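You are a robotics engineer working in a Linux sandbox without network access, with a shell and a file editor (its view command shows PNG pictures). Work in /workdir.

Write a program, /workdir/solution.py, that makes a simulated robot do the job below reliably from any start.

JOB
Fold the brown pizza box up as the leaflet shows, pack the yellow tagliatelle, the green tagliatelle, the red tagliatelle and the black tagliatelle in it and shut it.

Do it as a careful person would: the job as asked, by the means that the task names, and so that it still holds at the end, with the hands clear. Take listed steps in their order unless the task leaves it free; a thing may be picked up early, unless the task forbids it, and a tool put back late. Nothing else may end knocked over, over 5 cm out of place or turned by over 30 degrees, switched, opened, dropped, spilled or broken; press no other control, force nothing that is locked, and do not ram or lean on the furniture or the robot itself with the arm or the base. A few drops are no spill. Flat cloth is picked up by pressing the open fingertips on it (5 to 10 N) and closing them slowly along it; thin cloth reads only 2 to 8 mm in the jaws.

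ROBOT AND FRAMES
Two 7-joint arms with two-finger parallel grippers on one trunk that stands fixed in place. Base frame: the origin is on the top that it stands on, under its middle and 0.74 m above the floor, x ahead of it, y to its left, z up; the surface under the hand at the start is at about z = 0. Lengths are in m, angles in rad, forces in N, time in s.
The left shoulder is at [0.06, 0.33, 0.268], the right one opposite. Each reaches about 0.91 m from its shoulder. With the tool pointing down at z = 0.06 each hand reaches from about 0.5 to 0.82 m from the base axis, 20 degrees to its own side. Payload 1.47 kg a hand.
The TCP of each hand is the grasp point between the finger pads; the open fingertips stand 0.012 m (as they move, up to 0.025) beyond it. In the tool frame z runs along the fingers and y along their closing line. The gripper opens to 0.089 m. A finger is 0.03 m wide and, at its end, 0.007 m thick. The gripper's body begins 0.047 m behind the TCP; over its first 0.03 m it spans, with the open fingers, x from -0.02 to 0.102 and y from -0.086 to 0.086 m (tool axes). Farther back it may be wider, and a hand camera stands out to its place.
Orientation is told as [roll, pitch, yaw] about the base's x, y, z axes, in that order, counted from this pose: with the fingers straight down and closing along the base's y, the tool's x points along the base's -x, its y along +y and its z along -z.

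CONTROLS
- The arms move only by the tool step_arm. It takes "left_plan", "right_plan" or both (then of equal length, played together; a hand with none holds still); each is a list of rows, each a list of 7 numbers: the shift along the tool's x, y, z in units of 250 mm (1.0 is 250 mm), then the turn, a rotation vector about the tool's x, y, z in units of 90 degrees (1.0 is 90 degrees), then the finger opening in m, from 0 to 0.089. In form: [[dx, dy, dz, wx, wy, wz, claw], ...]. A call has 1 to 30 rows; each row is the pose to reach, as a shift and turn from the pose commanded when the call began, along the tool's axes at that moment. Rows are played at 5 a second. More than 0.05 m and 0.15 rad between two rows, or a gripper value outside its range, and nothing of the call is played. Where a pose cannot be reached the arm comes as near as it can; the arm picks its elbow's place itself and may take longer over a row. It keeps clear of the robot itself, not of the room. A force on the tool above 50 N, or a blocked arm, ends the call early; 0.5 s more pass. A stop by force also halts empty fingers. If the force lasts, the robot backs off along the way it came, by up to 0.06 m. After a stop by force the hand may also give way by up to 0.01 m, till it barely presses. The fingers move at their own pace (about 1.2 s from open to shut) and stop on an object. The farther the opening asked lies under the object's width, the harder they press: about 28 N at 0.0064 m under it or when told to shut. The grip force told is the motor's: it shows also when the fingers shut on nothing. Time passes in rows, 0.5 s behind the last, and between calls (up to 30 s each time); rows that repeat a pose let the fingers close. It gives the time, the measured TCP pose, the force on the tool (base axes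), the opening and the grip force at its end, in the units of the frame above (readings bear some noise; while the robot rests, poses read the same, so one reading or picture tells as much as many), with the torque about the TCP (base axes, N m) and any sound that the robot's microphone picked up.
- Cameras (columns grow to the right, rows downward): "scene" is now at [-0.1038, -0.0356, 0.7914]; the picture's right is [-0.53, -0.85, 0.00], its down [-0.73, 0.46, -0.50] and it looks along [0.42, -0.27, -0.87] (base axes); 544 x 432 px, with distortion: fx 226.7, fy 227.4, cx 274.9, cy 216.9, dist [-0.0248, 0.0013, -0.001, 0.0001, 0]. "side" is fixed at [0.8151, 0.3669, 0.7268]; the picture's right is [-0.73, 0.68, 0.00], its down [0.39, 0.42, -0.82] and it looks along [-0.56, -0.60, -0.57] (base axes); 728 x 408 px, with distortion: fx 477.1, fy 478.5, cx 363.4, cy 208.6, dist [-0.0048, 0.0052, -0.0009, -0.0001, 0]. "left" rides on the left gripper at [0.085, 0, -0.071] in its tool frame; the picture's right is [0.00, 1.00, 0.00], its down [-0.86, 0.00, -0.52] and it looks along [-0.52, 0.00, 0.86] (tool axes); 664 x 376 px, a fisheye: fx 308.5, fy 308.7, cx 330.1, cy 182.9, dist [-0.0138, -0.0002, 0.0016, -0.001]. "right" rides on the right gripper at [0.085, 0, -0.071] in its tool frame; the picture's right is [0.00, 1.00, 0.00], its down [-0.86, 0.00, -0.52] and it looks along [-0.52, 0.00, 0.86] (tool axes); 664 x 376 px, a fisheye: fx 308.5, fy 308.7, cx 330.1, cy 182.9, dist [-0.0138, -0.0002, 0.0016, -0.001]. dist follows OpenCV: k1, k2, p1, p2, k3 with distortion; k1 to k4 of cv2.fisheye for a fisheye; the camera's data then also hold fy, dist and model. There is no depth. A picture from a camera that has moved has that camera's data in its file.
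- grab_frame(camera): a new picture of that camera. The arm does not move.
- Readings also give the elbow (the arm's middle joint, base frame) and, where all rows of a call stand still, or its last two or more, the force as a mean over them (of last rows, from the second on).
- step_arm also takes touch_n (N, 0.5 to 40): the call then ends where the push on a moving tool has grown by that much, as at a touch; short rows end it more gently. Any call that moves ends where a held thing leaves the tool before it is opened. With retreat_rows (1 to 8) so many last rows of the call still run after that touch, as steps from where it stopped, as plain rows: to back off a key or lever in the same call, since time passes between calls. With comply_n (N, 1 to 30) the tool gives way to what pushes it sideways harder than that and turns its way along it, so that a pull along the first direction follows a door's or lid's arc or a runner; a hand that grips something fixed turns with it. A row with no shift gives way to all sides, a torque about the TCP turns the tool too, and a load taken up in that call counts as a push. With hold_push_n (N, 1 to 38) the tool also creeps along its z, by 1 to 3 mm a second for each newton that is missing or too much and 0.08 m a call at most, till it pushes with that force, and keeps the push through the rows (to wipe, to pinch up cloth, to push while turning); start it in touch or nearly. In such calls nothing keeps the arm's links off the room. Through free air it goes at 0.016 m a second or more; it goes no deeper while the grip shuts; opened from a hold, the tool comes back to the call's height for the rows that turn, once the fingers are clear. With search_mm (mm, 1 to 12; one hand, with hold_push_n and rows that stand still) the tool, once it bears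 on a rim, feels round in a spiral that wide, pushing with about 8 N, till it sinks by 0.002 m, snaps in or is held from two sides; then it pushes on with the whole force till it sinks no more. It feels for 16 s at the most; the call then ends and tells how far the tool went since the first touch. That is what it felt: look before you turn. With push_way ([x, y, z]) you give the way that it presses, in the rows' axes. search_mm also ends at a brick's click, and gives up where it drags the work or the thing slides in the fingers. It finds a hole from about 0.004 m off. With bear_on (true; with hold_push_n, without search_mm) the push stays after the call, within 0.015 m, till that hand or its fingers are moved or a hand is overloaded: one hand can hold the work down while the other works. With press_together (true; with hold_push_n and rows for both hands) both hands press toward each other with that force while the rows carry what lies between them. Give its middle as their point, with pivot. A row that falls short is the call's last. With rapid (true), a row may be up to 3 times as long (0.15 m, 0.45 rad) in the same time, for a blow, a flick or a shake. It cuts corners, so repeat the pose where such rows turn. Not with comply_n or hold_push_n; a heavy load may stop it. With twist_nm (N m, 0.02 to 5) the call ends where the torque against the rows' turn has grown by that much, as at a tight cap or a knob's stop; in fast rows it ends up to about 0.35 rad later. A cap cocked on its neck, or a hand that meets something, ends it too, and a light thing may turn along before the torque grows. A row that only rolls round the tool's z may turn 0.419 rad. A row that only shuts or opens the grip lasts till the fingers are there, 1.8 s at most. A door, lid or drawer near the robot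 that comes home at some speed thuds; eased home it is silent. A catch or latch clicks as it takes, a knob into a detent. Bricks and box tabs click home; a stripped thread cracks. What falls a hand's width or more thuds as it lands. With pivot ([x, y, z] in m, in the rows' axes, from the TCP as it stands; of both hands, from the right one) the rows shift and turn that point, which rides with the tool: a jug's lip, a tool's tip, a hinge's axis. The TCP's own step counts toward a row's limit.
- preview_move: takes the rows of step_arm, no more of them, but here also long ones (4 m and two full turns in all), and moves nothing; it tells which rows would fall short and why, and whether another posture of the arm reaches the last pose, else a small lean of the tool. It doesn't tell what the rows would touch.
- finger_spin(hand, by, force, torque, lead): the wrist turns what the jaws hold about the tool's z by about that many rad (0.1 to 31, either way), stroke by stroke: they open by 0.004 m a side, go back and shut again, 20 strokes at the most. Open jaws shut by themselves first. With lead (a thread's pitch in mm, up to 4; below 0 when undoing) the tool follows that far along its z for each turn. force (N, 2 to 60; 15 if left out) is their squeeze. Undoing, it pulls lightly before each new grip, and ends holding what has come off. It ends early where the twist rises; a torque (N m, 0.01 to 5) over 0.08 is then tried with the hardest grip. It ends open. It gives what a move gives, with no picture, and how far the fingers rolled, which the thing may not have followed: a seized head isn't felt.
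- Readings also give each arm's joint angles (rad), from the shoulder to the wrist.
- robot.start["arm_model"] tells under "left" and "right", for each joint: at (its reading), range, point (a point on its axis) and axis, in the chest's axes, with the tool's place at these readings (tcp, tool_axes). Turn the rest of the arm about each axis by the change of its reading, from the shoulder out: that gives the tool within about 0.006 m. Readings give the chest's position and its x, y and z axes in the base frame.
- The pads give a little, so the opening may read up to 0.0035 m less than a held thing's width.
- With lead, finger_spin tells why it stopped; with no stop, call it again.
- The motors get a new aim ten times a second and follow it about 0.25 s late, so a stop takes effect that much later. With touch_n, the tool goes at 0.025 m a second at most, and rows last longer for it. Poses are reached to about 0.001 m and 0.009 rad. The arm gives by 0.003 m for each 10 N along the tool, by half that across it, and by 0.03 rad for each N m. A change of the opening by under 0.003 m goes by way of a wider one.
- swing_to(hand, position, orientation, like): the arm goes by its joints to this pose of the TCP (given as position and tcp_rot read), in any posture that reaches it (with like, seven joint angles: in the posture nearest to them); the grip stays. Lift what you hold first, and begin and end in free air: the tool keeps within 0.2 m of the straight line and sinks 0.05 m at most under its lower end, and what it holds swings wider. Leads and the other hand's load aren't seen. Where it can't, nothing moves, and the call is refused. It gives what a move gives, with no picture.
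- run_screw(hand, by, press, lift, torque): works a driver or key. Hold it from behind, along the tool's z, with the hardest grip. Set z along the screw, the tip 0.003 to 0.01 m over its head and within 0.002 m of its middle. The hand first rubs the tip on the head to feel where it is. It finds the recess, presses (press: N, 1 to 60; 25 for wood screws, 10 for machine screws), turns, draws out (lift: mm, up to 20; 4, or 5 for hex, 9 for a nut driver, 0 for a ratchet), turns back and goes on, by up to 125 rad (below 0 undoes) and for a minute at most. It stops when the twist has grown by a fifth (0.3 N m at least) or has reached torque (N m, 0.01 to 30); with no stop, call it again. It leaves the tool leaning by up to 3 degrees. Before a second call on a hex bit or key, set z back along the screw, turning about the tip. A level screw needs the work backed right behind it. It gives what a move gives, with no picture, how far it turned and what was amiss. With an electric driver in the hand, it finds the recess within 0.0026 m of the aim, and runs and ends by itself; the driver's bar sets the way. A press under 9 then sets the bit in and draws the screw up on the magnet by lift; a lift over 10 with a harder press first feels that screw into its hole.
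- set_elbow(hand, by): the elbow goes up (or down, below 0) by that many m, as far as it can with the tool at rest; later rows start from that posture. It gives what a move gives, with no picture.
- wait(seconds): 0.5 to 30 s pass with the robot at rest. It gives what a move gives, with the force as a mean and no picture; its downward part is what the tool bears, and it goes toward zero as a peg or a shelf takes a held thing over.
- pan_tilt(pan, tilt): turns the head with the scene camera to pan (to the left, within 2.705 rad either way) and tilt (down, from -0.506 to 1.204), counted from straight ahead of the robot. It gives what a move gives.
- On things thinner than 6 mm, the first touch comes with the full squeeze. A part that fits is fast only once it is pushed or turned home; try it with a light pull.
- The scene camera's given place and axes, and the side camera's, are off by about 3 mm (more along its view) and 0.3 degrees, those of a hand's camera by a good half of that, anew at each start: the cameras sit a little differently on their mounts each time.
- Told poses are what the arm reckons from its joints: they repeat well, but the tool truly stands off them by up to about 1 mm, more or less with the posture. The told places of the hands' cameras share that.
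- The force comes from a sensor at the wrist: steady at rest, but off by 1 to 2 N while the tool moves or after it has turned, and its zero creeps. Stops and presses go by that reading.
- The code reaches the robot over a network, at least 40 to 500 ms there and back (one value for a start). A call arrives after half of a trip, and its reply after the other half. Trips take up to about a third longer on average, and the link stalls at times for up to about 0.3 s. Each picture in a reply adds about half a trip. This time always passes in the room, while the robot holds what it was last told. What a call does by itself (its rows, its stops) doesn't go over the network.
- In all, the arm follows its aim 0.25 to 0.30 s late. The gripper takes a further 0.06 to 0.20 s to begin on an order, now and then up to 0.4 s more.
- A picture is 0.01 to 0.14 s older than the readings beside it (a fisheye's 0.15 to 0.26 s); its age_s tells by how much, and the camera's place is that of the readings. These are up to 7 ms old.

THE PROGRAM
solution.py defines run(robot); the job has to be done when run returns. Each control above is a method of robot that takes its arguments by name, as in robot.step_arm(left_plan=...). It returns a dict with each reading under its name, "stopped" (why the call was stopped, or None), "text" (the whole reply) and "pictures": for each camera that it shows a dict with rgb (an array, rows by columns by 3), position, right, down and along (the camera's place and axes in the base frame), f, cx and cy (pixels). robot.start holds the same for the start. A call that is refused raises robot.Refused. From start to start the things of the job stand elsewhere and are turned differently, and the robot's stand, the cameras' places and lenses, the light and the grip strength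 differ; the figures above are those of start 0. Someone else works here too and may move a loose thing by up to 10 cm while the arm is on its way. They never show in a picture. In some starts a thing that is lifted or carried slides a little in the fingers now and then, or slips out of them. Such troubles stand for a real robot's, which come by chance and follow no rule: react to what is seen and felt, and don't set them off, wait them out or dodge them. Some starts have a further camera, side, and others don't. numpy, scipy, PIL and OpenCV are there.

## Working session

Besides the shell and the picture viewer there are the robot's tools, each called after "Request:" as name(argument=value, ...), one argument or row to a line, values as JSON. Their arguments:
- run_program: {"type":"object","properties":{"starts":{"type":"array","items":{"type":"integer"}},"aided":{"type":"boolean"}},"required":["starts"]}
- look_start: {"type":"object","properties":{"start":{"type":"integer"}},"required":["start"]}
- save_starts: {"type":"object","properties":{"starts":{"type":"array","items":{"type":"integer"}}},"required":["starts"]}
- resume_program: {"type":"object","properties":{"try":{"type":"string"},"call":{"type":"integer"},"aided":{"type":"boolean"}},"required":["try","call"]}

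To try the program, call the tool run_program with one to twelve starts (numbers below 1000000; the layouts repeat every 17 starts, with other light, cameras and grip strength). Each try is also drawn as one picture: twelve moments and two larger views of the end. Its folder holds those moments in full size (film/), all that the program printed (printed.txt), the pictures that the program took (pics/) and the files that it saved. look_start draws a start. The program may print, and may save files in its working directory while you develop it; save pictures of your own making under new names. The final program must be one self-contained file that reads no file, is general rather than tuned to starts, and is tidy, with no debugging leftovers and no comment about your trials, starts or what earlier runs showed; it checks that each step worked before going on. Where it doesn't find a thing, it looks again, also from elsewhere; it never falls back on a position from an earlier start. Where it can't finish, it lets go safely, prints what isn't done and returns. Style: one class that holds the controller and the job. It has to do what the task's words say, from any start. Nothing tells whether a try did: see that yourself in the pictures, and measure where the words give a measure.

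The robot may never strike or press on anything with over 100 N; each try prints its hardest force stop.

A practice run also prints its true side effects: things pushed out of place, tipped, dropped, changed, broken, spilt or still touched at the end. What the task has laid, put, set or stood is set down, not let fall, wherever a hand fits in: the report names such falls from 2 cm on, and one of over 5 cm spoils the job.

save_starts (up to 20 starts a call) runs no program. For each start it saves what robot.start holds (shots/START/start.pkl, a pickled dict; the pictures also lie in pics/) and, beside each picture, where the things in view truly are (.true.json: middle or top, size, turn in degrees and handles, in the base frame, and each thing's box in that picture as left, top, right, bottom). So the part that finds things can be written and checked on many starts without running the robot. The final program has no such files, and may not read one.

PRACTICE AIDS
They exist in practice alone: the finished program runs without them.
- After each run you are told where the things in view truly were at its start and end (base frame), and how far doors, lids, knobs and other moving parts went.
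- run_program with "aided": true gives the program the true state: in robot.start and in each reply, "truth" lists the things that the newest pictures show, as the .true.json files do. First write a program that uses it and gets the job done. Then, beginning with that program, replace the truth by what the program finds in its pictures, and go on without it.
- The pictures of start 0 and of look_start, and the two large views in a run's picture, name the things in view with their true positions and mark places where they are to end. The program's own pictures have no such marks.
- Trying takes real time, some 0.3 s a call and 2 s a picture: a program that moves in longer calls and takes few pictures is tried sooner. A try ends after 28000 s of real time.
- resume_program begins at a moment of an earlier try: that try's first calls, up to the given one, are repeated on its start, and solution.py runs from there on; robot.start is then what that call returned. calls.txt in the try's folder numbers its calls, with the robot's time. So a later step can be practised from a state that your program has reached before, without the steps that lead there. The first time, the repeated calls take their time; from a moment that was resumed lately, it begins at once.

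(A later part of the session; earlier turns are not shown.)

```bash
cd /workdir; cat src/a_head.py src/b_kin.py
```

```text
"""Folds a pizza box from its flat blank, packs four pasta nests in it and shuts it.

Lengths are in m. A pose is (TCP, tool axes, opening), a place on the table is (x, y, yaw), and the
box's folds are in degrees from flat. The box frame has its origin under the middle of the base,
y toward the lid and z up.
"""
import itertools
import re
from collections import namedtuple

import cv2
import numpy as np
from scipy import linalg, ndimage, sparse
from scipy.spatial.transform import Rotation

HANDS = ("left", "right")
OTHER = {"left": "right", "right": "left"}
X, Y, Z = np.eye(3)
HOME = np.zeros(3)
TOOL_DOWN = np.diag([-1.0, 1.0, -1.0])
WIDE = 0.0888
ELBOW_LIMIT = 2.95

CARD = 0.003
WALL_HEIGHT = 0.0565
HOLD_FORCE = 38
DWELL = 7
# Card springs back, so each kind of flap is bent to the first angle in order to rest at the second.
BENDS = {"side": (158, 88), "ear": (163, 84), "wing": (160, 91), "flap": (115, 66)}
STAGES = (("right side", "left side"),
          ("right front ear", "right back ear", "left back ear", "left front ear"),
          ("inner wall",),
          ("right lid wing", "left lid wing", "lid flap"),
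          ("back wall",),
          ("lid",))
RESTS = {name: {name: BENDS[name.split()[-1]][1]} for stage in STAGES for name in stage if name.split()[-1] in BENDS}
RESTS.update({"inner wall": {"front wall": 90, "wall top": 81, "inner wall": 99}, "back wall": {"back wall": 29},
              "lid": {"back wall": 88, "lid": 94, "lid flap": 86}})
LID_SWEPT, LID_LOW = {"back wall": 90, "lid": 55}, {"back wall": 90, "lid": 73}
SLACK = {"side": 12, "ear": 15, "wing": 9, "flap": 15, "wall": 10, "top": 10, "lid": 8}
# What a step may have left behind.
FOLD_GUESSES = [{name: angle} for name in RESTS if name.split()[-1] in BENDS for angle in (0, 25, 45, 65, 85)]
FOLD_GUESSES += [{name: -11} for name in RESTS if "ear" in name] + [{"back wall": angle} for angle in (0, 15, 30)]
FOLD_GUESSES += [dict(zip(RESTS["inner wall"], angles))
                 for angles in ((0, 0, 0), (0, 0, 30), (10, 0, 50), (29, 1, 56), (48, 3, 66), (50, 40, 68), (90, 81, 99))]
FOLD_GUESSES += [dict(zip(RESTS["lid"], angles)) for angles in (
    (15, 0, 66), (30, 0, 66), (45, 20, 66), (75, 30, 66), (88, 55, 66), (88, 75, 66), (88, 80, 0), (88, 85, 86), (88, 94, 86))]
RIM_WEIGHT, PRIOR, EDGE_NOISE, MOUNT_DRIFT = 25, 60, 0.002, 0.15
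CAMERAS = ("left", "right", "scene", "side")
LENS, LENS_TILT = np.array([0.085, 0, -0.071]), 0.544
LOOKOUTS = [(0.3, -0.42), (0.3, 0.2), (0.2, -0.12), (0.48, -0.3), (0.2, -0.6), (0.5, 0.1), (0.3, 0.4), (0.45, -0.55)]
HEADROOM = 0.29
MOUNT_DOUBT = np.outer([0.6, 0.6, 1, 1], [0.003, 0.003, 0.004, 0.005, 0.005, 0.005]).ravel()
FRONT_EDGE, FRONT_FLAP = np.array([0, -0.1534, 0]), 0.0526
ROLL_GRIPS = list(itertools.product((1, -1), (0, 0.35, -0.35)))
FLAP_TILTS = (0, -0.3, 0.3)
DRAG_SLIP = 1.35
EASY = 2.2
NEST_GRIP = 0.049
NEST_SPOTS = {"yellow": (0.039, 0.037), "green": (-0.039, 0.037), "red": (0.039, -0.037), "black": (-0.039, -0.037)}
NEST_RADIUS, NEST_HEIGHT, BOARD = 0.027, 0.021, 0.012
LEAFLET = (0.42, 0.193, 0.265)
LEAFLET_LEAN = np.radians(30)

# Tints (log of red and of blue over green), counted from the table's.
TINTS = {"table": (0, 0), "card": (0.33, -0.12), "paper": (0.18, 0.15), "floor": (0.24, 0.04), "tray": (-0.22, -0.08),
         "yellow": (0.36, -0.48), "green": (0.01, -0.38), "red": (0.9, -0.15)}

# The map of the table top.
CELL = 0.01
MAP = np.stack(np.meshgrid(np.arange(-75, 105) * CELL, np.arange(-100, 100) * CELL, 0.0, indexing="ij"), -1)[:, :, 0]

# One hand plays one of the strokes while the other presses with one of the holds. The sequels are the
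# strokes that either plays afterwards, and the sweep is where the card passes.
Task = namedtuple("Task", "strokes holds push sweep handicap sequels", defaults=(0.0, ()))
Plan = namedtuple("Plan", "cost hand stroke goals hold", defaults=(None,))
Way = namedtuple("Way", "cost stroke posture balls")
# A view is a picture sorted into layers by colour. A sheet is what a view tells about one thing, laid on the table.
View = namedtuple("View", "camera picture layers weight")
Sheet = namedtuple("Sheet", "eye corner cell area rims", defaults=(None,))


class Hitch(Exception):
    """A step could not be carried through."""


def mirrored(points):
    return [(-x, y) for x, y in reversed(points)]


def symmetric(points):
    return points + mirrored(points)


def blank_panels():
    """The blank, lying flat: name -> (parent, point on the crease, way outward, outline)."""
    side = [(91.6, -93.2), (144.6, -93.2), (144.6, 93.2), (91.6, 93.2)]
    back_ear = [(94, 93.2), (142, 93.2), (142, 139), (129, 152), (94, 152)]
    front_ear = [(x, -y) for x, y in reversed(back_ear)]
    wing = [(86.9, 155), (103, 159), (117, 170), (127, 187), (131, 205), (131, 306), (86.9, 324)]
    inner = [(33, -206), (33, -209), (68, -209), (68, -206), (87, -206), (87, -156.7)]
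    panels = {
        "base": (None, (0, 0), X, symmetric([(91.6, -96.5), (91.6, 96.5)])),
        "front wall": ("base", (0, -96.5), -Y, symmetric([(91.6, -150.1), (91.6, -96.5)])),
        "wall top": ("front wall", (0, -150.1), -Y, symmetric([(87, -156.7), (87, -150.1)])),
        "inner wall": ("wall top", (0, -156.7), -Y, symmetric(inner)),
        "back wall": ("base", (0, 96.5), Y, symmetric([(91.6, 96.5), (91.6, 149.7)])),
        "lid": ("back wall", (0, 149.7), Y, symmetric([(86.9, 149.7), (86.9, 333)])),
        "lid flap": ("lid", (0, 333), Y, symmetric([(82, 333), (70, 377)])),
    }
    for name, sign, flip in (("right", 1, list), ("left", -1, mirrored)):
        panels[name + " side"] = ("base", (sign * 91.6, 0), sign * X, flip(side))
        panels[name + " front ear"] = (name + " side", (sign * 118, -93.2), -Y, flip(front_ear))
        panels[name + " back ear"] = (name + " side", (sign * 118, 93.2), Y, flip(back_ear))
        panels[name + " lid wing"] = ("lid", (sign * 86.9, 255), sign * X, flip(wing))

    def metres(points):
        points = np.array(points, float) / 1000
        return np.concatenate([points, np.full(points.shape[:-1] + (1,), CARD / 2)], -1)

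    return {name: (parent, metres(crease), out, metres(outline))
            for name, (parent, crease, out, outline) in panels.items()}


PANELS = blank_panels()
FOLDS = list(PANELS)[1:]

# The robot's fixed parts as capsules: both ends and the radius.
TRUNK = [((0, 0, 0), (0, 0, 0.01), 0.055), ((-0.08, 0, 0.08), (0.06, 0, 0.08), 0.03),
         ((0, 0, 0.1), (-0.1, 0, 0.75), 0.028), ((-0.1, -0.03, 0.78), (-0.1, 0.03, 0.78), 0.07)]


def unit(v):
    v = np.asarray(v, float)
    return v / np.linalg.norm(v, axis=-1, keepdims=True)


def dot(a, b):
    return np.sum(a * b, -1)


def apply(rot, v):
    return (rot @ np.asarray(v, float)[..., None])[..., 0]


def inverse(rot):
    return np.swapaxes(rot, -1, -2)


def wrap(angle):
    return (angle + np.pi) % (2 * np.pi) - np.pi


def turn(axis, angle):
    """Rotation matrices about unit axes; both arguments broadcast."""
    angle = np.asarray(angle, float)[..., None, None]
    cross = np.cross(np.asarray(axis, float)[..., None, :], -np.eye(3))
    return np.eye(3) + np.sin(angle) * cross + (1 - np.cos(angle)) * (cross @ cross)


def angle_about(axis, a, b):
    return np.arctan2(dot(axis, np.cross(a, b)), dot(a, b) - dot(a, axis) * dot(b, axis))


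def turns_meeting(axis, v, w, value):
    """Both angles t for which turn(axis, t) @ v has the given dot product with w (nan if none)."""
    along = dot(axis, v) * dot(axis, w)
    a, b = dot(v, w) - along, dot(np.cross(axis, v), w)
    with np.errstate(invalid="ignore", divide="ignore"):
        spread = np.arccos((value - along) / np.hypot(a, b))
    return np.arctan2(b, a) + np.stack([spread, -spread])


def upright(closing):
    """The tool's axes with the fingers straight down and closing along the given way."""
    return np.column_stack([np.cross(closing, -Z), closing, -Z])


def fingertip(gap):
    """How far the fingertips stand beyond the TCP at this opening."""
    return np.interp(gap, [0, 0.02, 0.04, 0.06, 0.075, 0.089], [0.0242, 0.025, 0.0239, 0.0208, 0.017, 0.012])


def tip_pose(point, rot, gap, finger=0):
    """The pose (TCP, axes, opening) that puts a fingertip's pad side, or the middle of both, at a point."""
    return np.asarray(point, float) - rot @ [0, finger * gap / 2, fingertip(gap)], rot, gap


def raised(pose, by):
    return pose[0] + by * Z, pose[1], pose[2]


def placed(place, pose):
    """A pose given in the box frame, for the box at place (x, y, yaw)."""
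    rot = turn(Z, place[2])
    return rot @ pose[0] + [place[0], place[1], 0], rot @ pose[1], pose[2]


def seen_from(place, points):
    """Points of the base frame in the frame of a place."""
    return (points - [place[0], place[1], 0]) @ turn(Z, place[2])


def between(poses, step, turn_step):
    """The poses that follow the first one, filled in so that no step is longer than given."""
    out = []
    for (p0, r0, _), (p1, r1, gap) in zip(poses, poses[1:]):
        spin = Rotation.from_matrix(r0.T @ r1).as_rotvec()
        count = max(1, int(np.ceil(max(np.linalg.norm(p1 - p0) / step, np.linalg.norm(spin) / turn_step) - 1e-6)))
        for share in np.arange(1, count + 1) / count:
            out.append((p0 + (p1 - p0) * share, r0 @ Rotation.from_rotvec(spin * share).as_matrix(), gap))
    return out


def panel_frames(place, folds):
    """Each panel's rotation and shift from the flat blank to the base frame."""
    frames = {}
    for name, (parent, crease, out, _) in PANELS.items():
        if parent is None:
            frames[name] = turn(Z, place[2]), np.array([place[0], place[1], 0.0])
        else:
            rot, shift = frames[parent]
            bend = turn(np.cross(out, Z), np.radians(folds.get(name, 0.0)))
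            frames[name] = rot @ bend, shift + rot @ (crease - bend @ crease)
    return frames


def outlines(place, folds):
    """Each panel's corners in the base frame."""
    return {name: PANELS[name][3] @ rot.T + shift for name, (rot, shift) in panel_frames(place, folds).items()}


def subdivided(outline, step):
    """Points along a closed outline, at most a step apart."""
    return np.vstack([np.linspace(a, b, int(np.linalg.norm(b - a) / step) + 1, endpoint=False)
                      for a, b in zip(outline, np.roll(outline, -1, 0))])


def box_gap(place, folds, points, radii, level=0.0):
    """The gap from each set of balls to a level over the table and to the panels that stand up."""
    distance = points[..., 2] - level
    for name, (rot, shift) in panel_frames(place, folds).items():
        outline = PANELS[name][3]
        if (outline @ rot.T + shift)[:, 2].max() > 0.015:
            local = (points - shift) @ rot
            outside = local - np.clip(local, outline.min(0), outline.max(0))
            distance = np.minimum(distance, np.linalg.norm(outside, axis=-1))
    return (distance - radii).min(-1)


def leaflet_distance(place, points):
    """The distance to the wedge that the leaflet and its stand take up."""
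    across, deep, high = np.moveaxis(seen_from(place, points), -1, 0)
    deep = deep + LEAFLET[1] / 2
    face = high * np.sin(LEAFLET_LEAN) - deep * np.cos(LEAFLET_LEAN)
    out = np.stack([np.abs(across) - LEAFLET[0] / 2, np.maximum(face, -deep),
                    np.maximum(high - LEAFLET[2], deep - LEAFLET[1])])
    return np.maximum(np.linalg.norm(np.maximum(out[:2], 0), axis=0) + np.minimum(out[:2].max(0), 0), out[2])


def sample(grid, points, cell=CELL):
    """Values at the given points of a grid that begins at the map's corner."""
    index = np.moveaxis((points - MAP[0, 0]) / cell, -1, 0)[:grid.ndim]
    return ndimage.map_coordinates(grid, index.reshape(grid.ndim, -1), order=1, mode="nearest").reshape(index.shape[1:])


def capsule_distance(points, a, b):
    a, span = np.asarray(a, float), np.subtract(b, a)
    share = np.clip((points - a) @ span / (span @ span), 0, 1)
    return np.linalg.norm(points - a - share[..., None] * span, axis=-1)


def crowding(gap):
    """The cost of passing something at this distance."""
    return 2.0 * (np.maximum(0, 0.03 - gap) / 0.03) ** 2


def fairly_ranked(costs, groups):
    """The order of some costs, in which no group takes all the first ranks."""
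    order = np.lexsort((costs, groups))
    rank = np.arange(len(order)) - np.searchsorted(groups[order], groups[order])
    return order[np.argsort(costs[order] + 0.15 * rank)]


def hand_balls(p, rot, gap):
    """Centres of the balls that cover a hand; their radii are HAND_RADII."""
    gap = np.broadcast_to(gap, p.shape[:-1])[..., None, None]
    local = HAND_BALLS[:, :3] + gap * HAND_BALLS[:, 3:6]
    return p[..., None, :] + local @ inverse(rot)


# Balls over a hand, in the tool frame: centre, its shift for each metre of opening, radius.
HAND_BALLS = np.array(
    [(0, s * 0.002, 0.010, 0, s * 0.5, -0.12, 0.014) for s in (1, -1)]
    + [(0, s * 0.008, -0.018, 0, s * 0.5, -0.12, 0.019) for s in (1, -1)]
    + [(0, s * 0.034, -0.052, 0, s * 0.37, -0.08, 0.021) for s in (1, -1)]
    + [(0, s * 0.022, -0.082, 0, 0, 0, 0.037) for s in (1, -1)]
    + [(0, 0, z, 0, 0, 0, 0.046) for z in (-0.12, -0.16, -0.2)]
    + [(0.089, 0, -0.08, 0, 0, 0, 0.026), (0.055, 0, -0.1, 0, 0, 0, 0.018)])
HAND_RADII = HAND_BALLS[:, 6]
FINGER_BALLS = np.array(list(itertools.product((-0.009, 0.009), (-1, 1), (-0.005, -0.017, -0.029, -0.041))))


def read_arm(start, hand):
    """An arm's joint axes at its first posture, and balls that cover its links."""
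    model, chest = start["arm_model"][hand], np.array(start["chest position"])
    point, axis = np.array(model["point"]) + chest, unit(model["axis"])
    shoulder, upper, elbow, wrist = point[0], point[2], point[3], point[4]
    forearm = wrist + axis[4] * dot(elbow - wrist, axis[4])
    flange = point[6] + axis[6] * dot(wrist - point[6], axis[6])
    balls = [(0, shoulder + s * 0.045 * axis[1], 0.055) for s in (1, -1)]
    balls += [(2, shoulder + (upper - shoulder) * s, 0.064) for s in (0.3, 0.5, 0.7, 0.9)]
    balls += [(3, elbow + s * 0.04 * axis[3], 0.056) for s in (1, -1)]
    balls += [(3, forearm + (wrist - forearm) * s, 0.055) for s in (0.1, 0.28, 0.46, 0.64, 0.82)]
    balls += [(4, wrist + s * 0.035 * axis[5], 0.046) for s in (1, -1)] + [(5, flange, 0.048)]
    u, _, v = np.linalg.svd(np.array(model["tool_axes"]).T)
    link, centre, radius = (np.array(column) for column in zip(*balls))
    limits = np.array(model["range"])
    limits[3, 1] = min(limits[3, 1], ELBOW_LIMIT)
    return {"at": np.array(model["at"]), "range": limits, "point": point, "axis": axis,
            "tcp": np.array(model["tcp"]) + chest, "rot": u @ v, "link": link, "centre": centre,
            "radius": np.r_[radius, HAND_RADII], "berth": np.r_[radius + 0.035 * (link < 3), HAND_RADII]}


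def forward(arm, q):
    """The TCP, the tool's axes, the links' balls and the Jacobian at joint angles q."""
    rot, shift, balls, axes, points = np.eye(3), np.zeros(3), [], [], []
    for j in range(7):
        step = turn(arm["axis"][j], q[..., j] - arm["at"][j])
        shift = shift + apply(rot, arm["point"][j] - step @ arm["point"][j])
        rot = rot @ step
        axes.append(rot @ arm["axis"][j])
        points.append(rot @ arm["point"][j] + shift)
        balls.append(arm["centre"][arm["link"] == j] @ inverse(rot) + shift[..., None, :])
    tcp, axes = rot @ arm["tcp"] + shift, np.stack(axes, -2)
    lever = np.cross(axes, tcp[..., None, :] - np.stack(points, -2))
    return tcp, rot @ arm["rot"], np.concatenate(balls, -2), inverse(np.concatenate([lever, axes], -1))


def backward(arm, p, rot, last):
    """The four postures that reach a pose with the last joint at a given angle (nan where there is none)."""
    a, shoulder, elbow, wrist = arm["axis"], arm["point"][0], arm["point"][3], arm["point"][4]
    r7 = rot @ arm["rot"].T
    r6 = r7 @ turn(a[6], arm["at"][6] - last)
    reach = p + r7 @ (arm["point"][6] - arm["tcp"]) + r6 @ (wrist - arm["point"][6]) - shoulder
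    fore, upper = wrist - elbow, elbow - shoulder
    d4 = turns_meeting(a[3], fore, upper, (dot(reach, reach) - fore @ fore - upper @ upper) / 2)[0]
    r4 = turn(a[3], d4)
    aimed = turn(unit(unit(reach) + unit(upper + r4 @ fore)), np.pi)
    r3 = turn(unit(reach), turns_meeting(unit(reach), aimed @ r4 @ a[4], r6 @ a[5], 0.0)) @ aimed
    d2 = turns_meeting(a[1], a[2], a[0], (r3 @ a[2]) @ a[0])
    r2 = turn(a[1], d2)
    d1 = angle_about(a[0], r2 @ a[2], r3 @ a[2])
    d3 = angle_about(a[2], a[1], inverse(turn(a[0], d1) @ r2) @ r3 @ a[1])
    rest = inverse(r3 @ r4) @ r6
    d5, d6 = angle_about(a[4], a[5], rest @ a[5]), -angle_about(a[5], a[4], inverse(rest) @ a[4])
    q = np.stack(np.broadcast_arrays(d1, d2, d3, d4, d5, d6, last - arm["at"][6]), -1) + arm["at"]
    middle = arm["range"].mean(1)
    return (wrap(q - middle) + middle).reshape(4, *q.shape[2:])


def follow(arm, q, p, rot):
    """The posture in which the arm arrives at a nearby pose, moving its joints as little as it can."""
    for _ in range(3):
        tcp, now, _, jacobian = forward(arm, q)
        error = np.concatenate([p - tcp, Rotation.from_matrix(rot @ inverse(now)).as_rotvec()], -1)
        square = jacobian @ inverse(jacobian) + 1e-5 * np.eye(6)
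        q = q + np.clip(apply(inverse(jacobian), np.linalg.solve(square, error[..., None])[..., 0]), -0.6, 0.6)
    return q


def gaps_between(a, a_radii, b, b_radii):
    """The least gap between each set of balls in a (n, balls, 3) and each in b (m, balls, 3)."""
    flat_a, flat_b = a.reshape(-1, 3).astype("f4"), b.reshape(-1, 3).astype("f4")
    square = dot(flat_a, flat_a)[:, None] + dot(flat_b, flat_b) - 2 * flat_a @ flat_b.T
    gap = np.sqrt(np.maximum(square, 0)).reshape(len(a), -1, len(b), b.shape[1]) - b_radii.astype("f4")
    return (gap.min(3) - a_radii[:, None]).min(1)


def swing_time(path):
    return sum(1 + np.abs(b - a).max() for a, b in zip(path, path[1:]))
```

```bash
cd /workdir; cat src/c_core.py
```

```text
class PizzaBoxJob:
    """Drives both arms: looks, plans their postures, folds the box, packs it and shuts it."""

    def __init__(self, robot):
        self.robot = robot
        self.now = robot.start
        self.arms = {hand: read_arm(robot.start, hand) for hand in HANDS}
        self.aim = {hand: self.pose(hand) for hand in HANDS}
        self.vias = {}
        self.shunned = [np.full(7, np.inf)]
        self.heard = ""
        self.place, self.leaflet, self.clutter, self.odds, self.room = HOME, None, None, None, None
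        self.table = np.array([0, 0, 0, 1, self.arms["left"]["point"][0, 1] + 0.12])
        self.folds = dict.fromkeys(PANELS, 0.0)
        self.nests = {}
        self.tints = {}
        self.mounts, self.mount_doubt = np.zeros_like(MOUNT_DOUBT), np.diag(MOUNT_DOUBT ** 2)
        self.bent, self.touched = set(), set()
        self.done = []

    # ---- readings and plain moves ----

    def pose(self, hand):
        rot = Rotation.from_euler("xyz", self.now[hand + "_tcp_rot"]).as_matrix() @ TOOL_DOWN
        return np.array(self.now[hand + "_position"]), rot, float(np.clip(self.now[hand + "_opening"], 0, WIDE))

    def tip(self, hand):
        p, rot, gap = self.pose(hand)
        return p + rot[:, 2] * fingertip(gap)

    def joints(self, hand):
        return np.array(self.now[hand + "_joint angles"])

    def force(self, hand):
        return np.array(self.now[hand + "_contact_force"])

    def try_move(self, hand, poses, step=0.04, turn_step=0.14, **options):
        """Plays a path of poses with one hand; tells whether it ran to its end."""
        path = between([self.aim[hand], *poses], step, turn_step)
        while path:
            p0, r0, _ = self.aim[hand]
            part = path[:30]
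            rows = [[*(r0.T @ (p - p0) / 0.25).tolist(),
                     *(Rotation.from_matrix(r0.T @ rot).as_rotvec() / (np.pi / 2)).tolist(), float(gap)]
                    for p, rot, gap in part]
            self.now = self.robot.step_arm(**{hand + "_plan": rows}, **options)
            self.heard += self.now["text"]
            stopped = self.now["stopped"] or ""
            if not stopped and "out of reach" not in self.now["text"]:
                self.aim[hand] = part[-1]
                path = path[30:]
                continue
            self.log("STOP", hand, stopped[:11] + stopped[28:90], [line[-40:] for line in self.now["text"].split("\n") if "reach" in line], "F", self.force(hand).round(), "at", self.tip(hand), "from", (1000 * (self.pose(hand)[0] - p0)).round(), "to", (1000 * (part[-1][0] - p0)).round(), stopped[8:22], when="as was asked" not in stopped)
            row = re.search(r"row (\d+)", stopped)
            row = min(int(row[1]), len(part)) if row else len(part)
            self.aim[hand] = (*self.pose(hand)[:2], part[row - 1][2])
            if "measured one" in stopped:
                self.aim[OTHER[hand]] = (*self.pose(OTHER[hand])[:2], self.aim[OTHER[hand]][2])
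            if "left the tool" not in stopped:
                return False
            path = between([self.aim[hand], *path[row - 1:]], step * 1.01, turn_step * 1.01)
        return True

    def move(self, hand, poses, **options):
        if not self.try_move(hand, poses, **options):
            raise Hitch(f"the {hand} arm was stopped")

    def shift(self, hand, by, **options):
        self.move(hand, [(self.aim[hand][0] + by, *self.aim[hand][1:])], **options)

    def grip(self, hand, gap):
        self.try_move(hand, [(*self.aim[hand][:2], gap)])

    def wait(self, seconds):
        self.now = self.robot.wait(seconds=seconds)

    def swing(self, hand, q, halvings=2):
        """Takes an arm to a posture by its joints; where the robot refuses that, in shorter stretches or by rows."""
        p, rot = forward(self.arms[hand], q)[:2]
        angles = Rotation.from_matrix(rot @ TOOL_DOWN).as_euler("xyz")
        try:
            self.now = self.robot.swing_to(hand=hand, position=p.tolist(), orientation=angles.tolist(), like=q.tolist())
        except self.robot.Refused as refusal:
            self.trace("REFUSED", hand, halvings, self.joints(hand), q, self.joints(OTHER[hand]), refusal)
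            if halvings:
                return all(self.swing(hand, via, halvings - 1) for via in ((self.joints(hand) + q) / 2, q))
            self.log("BY ROWS", hand)
            poses = zip(*forward(self.arms[hand], np.linspace(self.joints(hand), q, 5)[1:])[:2])
            return (self.try_move(hand, [(*pose, self.aim[hand][2]) for pose in poses], step=0.025)
                    and np.abs(self.joints(hand) - q).max() < 0.4)
        self.aim[hand] = (*(self.pose(hand)[:2] if self.now["stopped"] else (p, rot)), self.aim[hand][2])
        self.log("SWING", hand, self.now["stopped"], self.joints(hand) - q, self.force(hand), when=self.now["stopped"] or np.abs(self.joints(hand) - q).max() > 0.15)
        return not self.now["stopped"]

    def retreat(self):
        """Lets go of the card and takes both hands up out of the box."""
        for hand in HANDS:
            if self.now[hand + "_grasp_force"] > 2 and self.now[hand + "_opening"] > 0.002:
                self.grip(hand, min(self.now[hand + "_opening"] + 0.015, WIDE))
            rise = 0.11 - self.tip(hand)[2]
            if rise > 0.01:
                self.try_move(hand, [raised(self.aim[hand], 0.01), raised(self.aim[hand], rise)], step=0.02)

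    # ---- keeping clear ----

    def fixed_parts(self):
        """The camera mast and the arms' columns, as capsules."""
        return TRUNK + [(arm["point"][0] * [1, 1, 0], arm["point"][0], 0.07) for arm in self.arms.values()]

    def fixed_distance(self, points):
        return np.min([capsule_distance(points, a, b) - radius for a, b, radius in self.fixed_parts()], 0)

    def wall_distance(self, points):
        """The distance to the wall at the table's left end."""
        return self.table[4] + 0.02 - seen_from(self.table, points)[..., 1]

    def table_margin(self, points):
        """How far inside the table's edges some points lie."""
        return (self.table[3:] - np.abs(seen_from(self.table, points)[..., :2])).min(-1)

    def map_room(self):
        """Charts the distance to what the arms must not touch; till the leaflet is found, that is all that is low."""
        points = MAP[::2, ::2, None] + np.arange(42)[:, None] * 2 * CELL * Z
        things = points[..., 2] - HEADROOM if self.leaflet is None else leaflet_distance(self.leaflet, points)
        self.room, self.vias = np.min([self.fixed_distance(points), self.wall_distance(points), things], 0), {}

    def room_gap(self, points, radii):
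        """The gap from each set of balls to the leaflet, the wall, the camera mast and the arms' columns."""
        return (sample(self.room, points, 2 * CELL) - radii).min(-1)

    def balls(self, hand, q, gap):
        p, rot, links, _ = forward(self.arms[hand], q)
        return np.concatenate([links, hand_balls(p, rot, gap)], -2)

    def arm_gap(self, hand, balls):
        """The gap from an arm to the room and to its own upper parts."""
        radii = self.arms[hand]["radius"]
        gap = self.room_gap(balls[..., 4:, :], radii[4:])
        gap = np.minimum(gap, (self.wall_distance(balls[..., 2:4, :]) - radii[2:4]).min(-1))
        inner = np.linalg.norm(balls[..., :5, None, :] - balls[..., None, 13:, :], axis=-1)
        return np.minimum(gap, (inner - radii[:5, None] - radii[13:]).min((-1, -2)) - 0.012)

    def joint_room(self, hand, q):
        low, high = self.arms[hand]["range"].T
        shunned = np.abs(q[..., None, :] - self.shunned).max(-1).min(-1) < 0.25
        return np.minimum(q - low, high - q).min(-1) * ~shunned

    def postures(self, hand, strokes, keep=40, handicap=0.0):
        """The best ways for an arm to play any one of several paths, each with the balls that it sweeps."""
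        arm = self.arms[hand]
        keys = np.unique(np.linspace(0, len(strokes[0]) - 1, 8).round().astype(int))
        p, rot, gap = (np.array([[stroke[k][i] for k in keys] for stroke in strokes]) for i in range(3))
        handicap = np.broadcast_to(handicap, len(strokes))
        able = np.flatnonzero(self.room_gap(hand_balls(p, rot, gap), HAND_RADII).min(1) > 0)
        q = backward(arm, p[able, 0, None], rot[able, 0, None], np.linspace(-2.85, 2.85, 20))
        which = np.broadcast_to(able[:, None], q.shape[:-1]).ravel()
        q = q.reshape(-1, 7)
        good = (self.joint_room(hand, q) > 0.1) & (np.abs(q[:, 1]) < 1.25) & (np.abs(q[:, 2]) < 1.9)
        which, q = which[good], q[good]
        if not len(which):
            return []
        oddness = (0.15 * np.abs(q - self.joints(hand)).max(1) + 1.2 * (np.cos(q[:, 4]) < 0) + 0.15 * q[:, 2] ** 2
                   + handicap[which])
        order = fairly_ranked(oddness + 0.3 * np.abs(np.sin(q[:, 4])), which)[:max(500, 4 * keep)]
        which, oddness, path = which[order], oddness[order], [q[order]]
        for k in range(1, len(keys)):
            path.append(follow(arm, path[-1], p[which, k], rot[which, k]))
        path = np.stack(path, 1)
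        tcp, axes, links, _ = forward(arm, path)
        balls = np.concatenate([links, hand_balls(tcp, axes, gap[which])], -2)
        clear, room = self.arm_gap(hand, balls).min(1), self.joint_room(hand, path).min(1)
        good = (clear > 0) & (room > 0.08) & (np.linalg.norm(tcp - p[which], axis=-1).max(1) < 0.002)
        straight_wrist = np.maximum(0, 0.3 - np.abs(path[:, :, 5]).min(1)) + 0.3 * (np.ptp(np.sign(path[:, :, 5]), axis=1) > 0)
        cost = (oddness + crowding(clear) + 4 * np.maximum(0, 0.25 - room) + 2.5 * straight_wrist
                + 0.15 * np.abs(np.diff(path, axis=1)).max(2).sum(1) + 0.3 * np.abs(np.sin(path[:, :, 4])).mean(1))
        order = np.flatnonzero(good)[fairly_ranked(cost[good], which[good])][:keep]
        return [Way(cost[k], which[k], path[k, 0], balls[k].reshape(-1, 3)) for k in order]

    def pair_gaps(self, hand, balls, other_balls):
        """The gaps between each set of balls that one arm sweeps and each that the other one sweeps."""
        a, b = np.array(balls), np.array(other_balls)
        return gaps_between(a, np.resize(self.arms[hand]["berth"], a.shape[1]),
                            b, np.resize(self.arms[OTHER[hand]]["berth"], b.shape[1]))

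    def posture_gap(self, hand, q, other):
        """The gap from an arm in each posture q to everything, while the other arm stands at other."""
        balls, radii = self.balls(hand, q, self.aim[hand][2]), self.arms[hand]["radius"]
        apart = self.pair_gaps(hand, balls.reshape(-1, len(radii), 3), [self.balls(OTHER[hand], other, self.aim[OTHER[hand]][2])])
        gap = np.minimum(self.arm_gap(hand, balls), box_gap(self.place, self.folds, balls, radii, 0.03) - 0.005)
        return np.minimum(gap, apart.reshape(gap.shape))

    def can_swing(self, hand, start, end, other):
        """Tells for pairs of postures whether the joints may go straight from one to the other."""
        start, end = np.broadcast_arrays(np.atleast_2d(start), np.atleast_2d(end))
        share = np.linspace(0, 1, 16)
        q = start[:, None] + (end - start)[:, None] * share[:, None]
        gap, tcp = self.posture_gap(hand, q, other), forward(self.arms[hand], q)[0]
        allowed = np.minimum(gap[:, :1] + 0.1 * share, gap[:, -1:] + 0.1 * (1 - share)) - 0.002
        stray = np.linalg.norm(tcp - tcp[:, :1] - (tcp[:, -1:] - tcp[:, :1]) * share[:, None], axis=-1).max(1)
        sink = np.minimum(tcp[:, 0, 2], tcp[:, -1, 2]) - tcp[..., 2].min(1)
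        return (stray < 0.18) & (sink < 0.04) & (gap >= np.minimum(allowed, 0.015)).all(1)

    def via_postures(self, hand):
        """Postures in free air that a swing may pass through, the most natural ones first."""
        if hand not in self.vias:
            shoulder, rng = self.arms[hand]["point"][0], np.random.default_rng(1)
            inward, strokes = -np.sign(shoulder[1]), []
            for _ in range(110):
                reach, bearing = rng.uniform(0.22, 0.45), inward * rng.uniform(-0.7, 1.3)
                point = shoulder * [1, 1, 0] + [reach * np.cos(bearing), reach * np.sin(bearing), rng.uniform(0.14, 0.38)]
                strokes.append([(point, turn(Z, rng.uniform(-np.pi, np.pi)) @ TOOL_DOWN, WIDE)])
            q = np.array([way.posture for way in self.postures(hand, strokes, keep=10000)])
            q = q[self.arm_gap(hand, self.balls(hand, q, WIDE)) > 0.025]
            oddness = np.abs(q[:, 2]) + np.abs(q[:, 4])
            chosen, apart = [], np.full(len(q), 10.0)
            for _ in range(120):
                chosen.append(np.argmax(apart / (1 + oddness)))
                apart = np.minimum(apart, np.linalg.norm(q - q[chosen[-1]], axis=1))
            self.vias[hand] = q[chosen]
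        return self.vias[hand]

    def escapes(self, hand, q):
        """Postures into which an arm comes from q by taking its tool up and away from its own column."""
        arm = self.arms[hand]
        p, rot = forward(arm, q)[:2]
        radial = (p - arm["point"][0]) * [1, 1, 0]
        up, out, swivel = np.array(list(itertools.product((0.08, 0.2), (0, 0.12), (-0.9, -0.4, 0, 0.4, 0.9)))).T
        q = np.tile(q, (len(up), 1))
        for share in (0.5, 1):
            spin = turn(Z, share * swivel)
            q = follow(arm, q, p - radial + apply(spin, radial + share * out[:, None] * unit(radial)) + share * up[:, None] * Z,
                       spin @ rot)
        return q

    def route(self, hand, start, end, other, rounds):
        """The postures to swing through from start to end, or None: grows a tree from either end."""
        if np.abs(end - start).max() < 0.01:
            return []
        if self.posture_gap(hand, end, other) < -0.001:
            return None
        if self.can_swing(hand, start, end, other)[0]:
            return [end]
        rng, trees, tried = np.random.default_rng(2), [[[start]], [[end]]], set()
        for attempt in range(rounds + 1):
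            for tree in trees:
                tips = np.array([branch[-1] for branch in tree])
                if attempt == 0:
                    q = self.escapes(hand, tips[0])
                else:
                    roots = rng.integers(len(tips), size=80 * (attempt > 1))
                    q = np.vstack([self.via_postures(hand)[attempt % 2::2], tips[roots] + rng.normal(0, 0.35, (len(roots), 7))])
                q = q[(self.joint_room(hand, q) > 0.1) & (self.posture_gap(hand, q, other) > 0.015)]
                apart = np.abs(q[:, None] - tips).max(2)
                q, apart = q[apart.min(1) > 0], apart[apart.min(1) > 0]
                if len(q):
                    good = self.can_swing(hand, tips[apart.argmin(1)], q, other)
                    tree += [tree[k] + [node] for k, node in zip(apart.argmin(1)[good], q[good])]
            tips = [np.array([branch[-1] for branch in tree]) for tree in trees]
            effort = [np.array([swing_time(branch) for branch in tree]) for tree in trees]
            apart = np.abs(tips[0][:, None] - tips[1]).max(2)
            total = effort[0][:, None] + effort[1] + 2 * apart + (apart > 0)
            pairs = [pair for pair in zip(*np.unravel_index(np.argsort(total, None), total.shape)) if pair not in tried][:100]
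            tried.update(pairs)
            if pairs:
                a, b = np.transpose(pairs)
                for k in np.flatnonzero(self.can_swing(hand, tips[0][a], tips[1][b], other))[:1]:
                    return self.shortened(hand, trees[0][a[k]] + trees[1][b[k]][::-1], other)
        return None

    def shortened(self, hand, path, other):
        out, at = [], 0
        while at < len(path) - 1:
            good = self.can_swing(hand, path[at], path[at + 1:], other)
            good[0] = True
            at += 1 + np.flatnonzero(good)[-1]
            out.append(path[at])
        return out

    def waiting_postures(self, hand, swept):
        """Postures, handiest first, in which an arm is clear of the balls that the other one sweeps."""
        q = np.vstack([self.joints(hand), self.via_postures(hand)])
        balls, radii = self.balls(hand, q, self.aim[hand][2]), self.arms[hand]["radius"]
        gap = self.pair_gaps(hand, balls, [swept])[:, 0]
        gap[1:] = np.minimum(gap[1:], box_gap(self.place, self.folds, balls[1:], radii))
        cost = np.abs(q - q[0]).max(1) - 12 * np.minimum(gap, 0.15)
        cost[1:] += 2 + np.abs(q[1:, 2]) + np.abs(q[1:, 4])
        return q[gap > 0.02][np.argsort(cost[gap > 0.02])]

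    def schedule(self, goals):
        """An order of swings that takes the arms to their goal postures, or None."""
        start = {hand: self.joints(hand) for hand in HANDS}
        direct = [[(hand, goals[hand]), (OTHER[hand], goals[OTHER[hand]])] for hand in HANDS]
        aside = {}
        for hand in HANDS:
            sweep = np.linspace(start[OTHER[hand]], goals[OTHER[hand]], 6)
            aside[hand] = self.waiting_postures(hand, self.balls(OTHER[hand], sweep, WIDE).reshape(-1, 3))[:3]
        one_aside = [[(hand, aside[hand][k]), *order] for k in range(3) for hand, order in zip(HANDS[::-1], direct)
                     if k < len(aside[hand])]
        both_aside = [[first[0], second[0], *order] for first, second in itertools.permutations(one_aside[:2])
                      for order in direct]
        for orders, rounds in ((direct, 1), (one_aside[:2], 1), (one_aside[2:], 1), (direct, 4), (one_aside[:2], 4),
                               (both_aside, 4)):
            found = [swings for swings in (self.swings_for(order, start, rounds) for order in orders) if swings is not None]
            if found:
                return min(found, key=lambda swings: sum(
                    swing_time([start[hand]] + [q for h, q in swings if h == hand]) for hand in HANDS))
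        return None

    def swings_for(self, order, start, rounds):
        at, swings = dict(start), []
        for hand, q in order:
            route = self.route(hand, at[hand], q, at[OTHER[hand]], rounds)
            if route is None:
                return None
            swings += [(hand, via) for via in route]
            at[hand] = q
        return swings

    def arrange(self, goals, gaps, swings=None):
        """Swings the arms to their goal postures and sets their openings; tells whether that worked."""
        for hand, gap in gaps.items():
            if gap < self.aim[hand][2] - 0.003:
                self.grip(hand, gap)
        swings = self.schedule(goals) if swings is None else swings
        self.log("NO ROUTE", when=swings is None)
        if swings is None:
            return False
        for hand, q in swings:
            if not self.swing(hand, q):
                self.shunned += [q, goals[hand]]
                return False
        for hand, gap in gaps.items():
            if gap > self.aim[hand][2] + 0.003:
                self.grip(hand, gap)
        return True

    def solo_plans(self, strokes, hands=HANDS, handicap=0.0):
        """Plans, best first, to play one of the strokes with one hand while the other one keeps out of the way."""
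        plans = []
        for hand in hands:
            for way in self.postures(hand, strokes, 6, handicap):
                for rest in self.waiting_postures(OTHER[hand], way.balls)[:1]:
                    shift = np.abs(rest - self.joints(OTHER[hand])).max()
                    plans.append(Plan(way.cost + 0.15 * shift + 0.2 * (shift > 0), hand, way.stroke,
                                      {hand: way.posture, OTHER[hand]: rest}))
        return self.varied(plans)

    def duo_plans(self, place, task):
        """Plans, best first, for both hands to do a task on the box at a place."""
        def there(paths):
            return [[placed(place, pose) for pose in path] for path in paths]

        sweep = self.sweep_cost(place, task)
        if sweep == np.inf:
            return []
        handicap = np.broadcast_to(task.handicap, (len(task.strokes), len(task.holds)))
        strokes, holds, plans = there(task.strokes), there(task.holds), []
        for hand in HANDS:
            ways = self.postures(hand, strokes, 24, handicap.min(1))
            props = self.postures(OTHER[hand], holds, 120) if ways else []
            if not props:
                continue
            sequels = sum(min((way.cost for way in self.postures(player, there(paths), 1)), default=np.inf)
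                          for player, paths in zip((hand, OTHER[hand]), task.sequels))
            gaps = self.pair_gaps(hand, [way.balls for way in ways], [way.balls for way in props])
            cost = (handicap - handicap.min(1, keepdims=True))[np.ix_([w.stroke for w in ways], [w.stroke for w in props])]
            cost += np.add.outer([way.cost for way in ways], [way.cost for way in props]) + sweep + 0.6 * sequels
            cost = np.where(gaps > 0, cost + crowding(gaps), np.inf)
            pairs = {*enumerate(cost.argmin(1)), *zip(cost.argmin(0), itertools.count())}
            plans += [Plan(cost[i, j], hand, ways[i].stroke, {hand: ways[i].posture, OTHER[hand]: props[j].posture},
                           props[j].stroke) for i, j in pairs if cost[i, j] < np.inf]
        return self.varied(plans)

    def varied(self, plans, count=5):
        """The best few plans that differ in the arms' postures."""
        chosen = []
        for plan in sorted(plans, key=lambda plan: plan.cost):
            if len(chosen) < count and all(max(np.abs(plan.goals[hand] - other.goals[hand]).max() for hand in HANDS) > 0.7
                                           for other in chosen):
                chosen.append(plan)
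        return chosen

    def routable(self, task, plans, limit=np.inf):
        """The plans from the first one on that costs less than the limit and whose postures the arms can get to."""
        for k, plan in enumerate(plans[:3]):
            if plan.cost < limit and (not task.sequels or self.can_shut(task, plan)) and self.schedule(plan.goals) is not None:
                return plans[k:]
        return []
```

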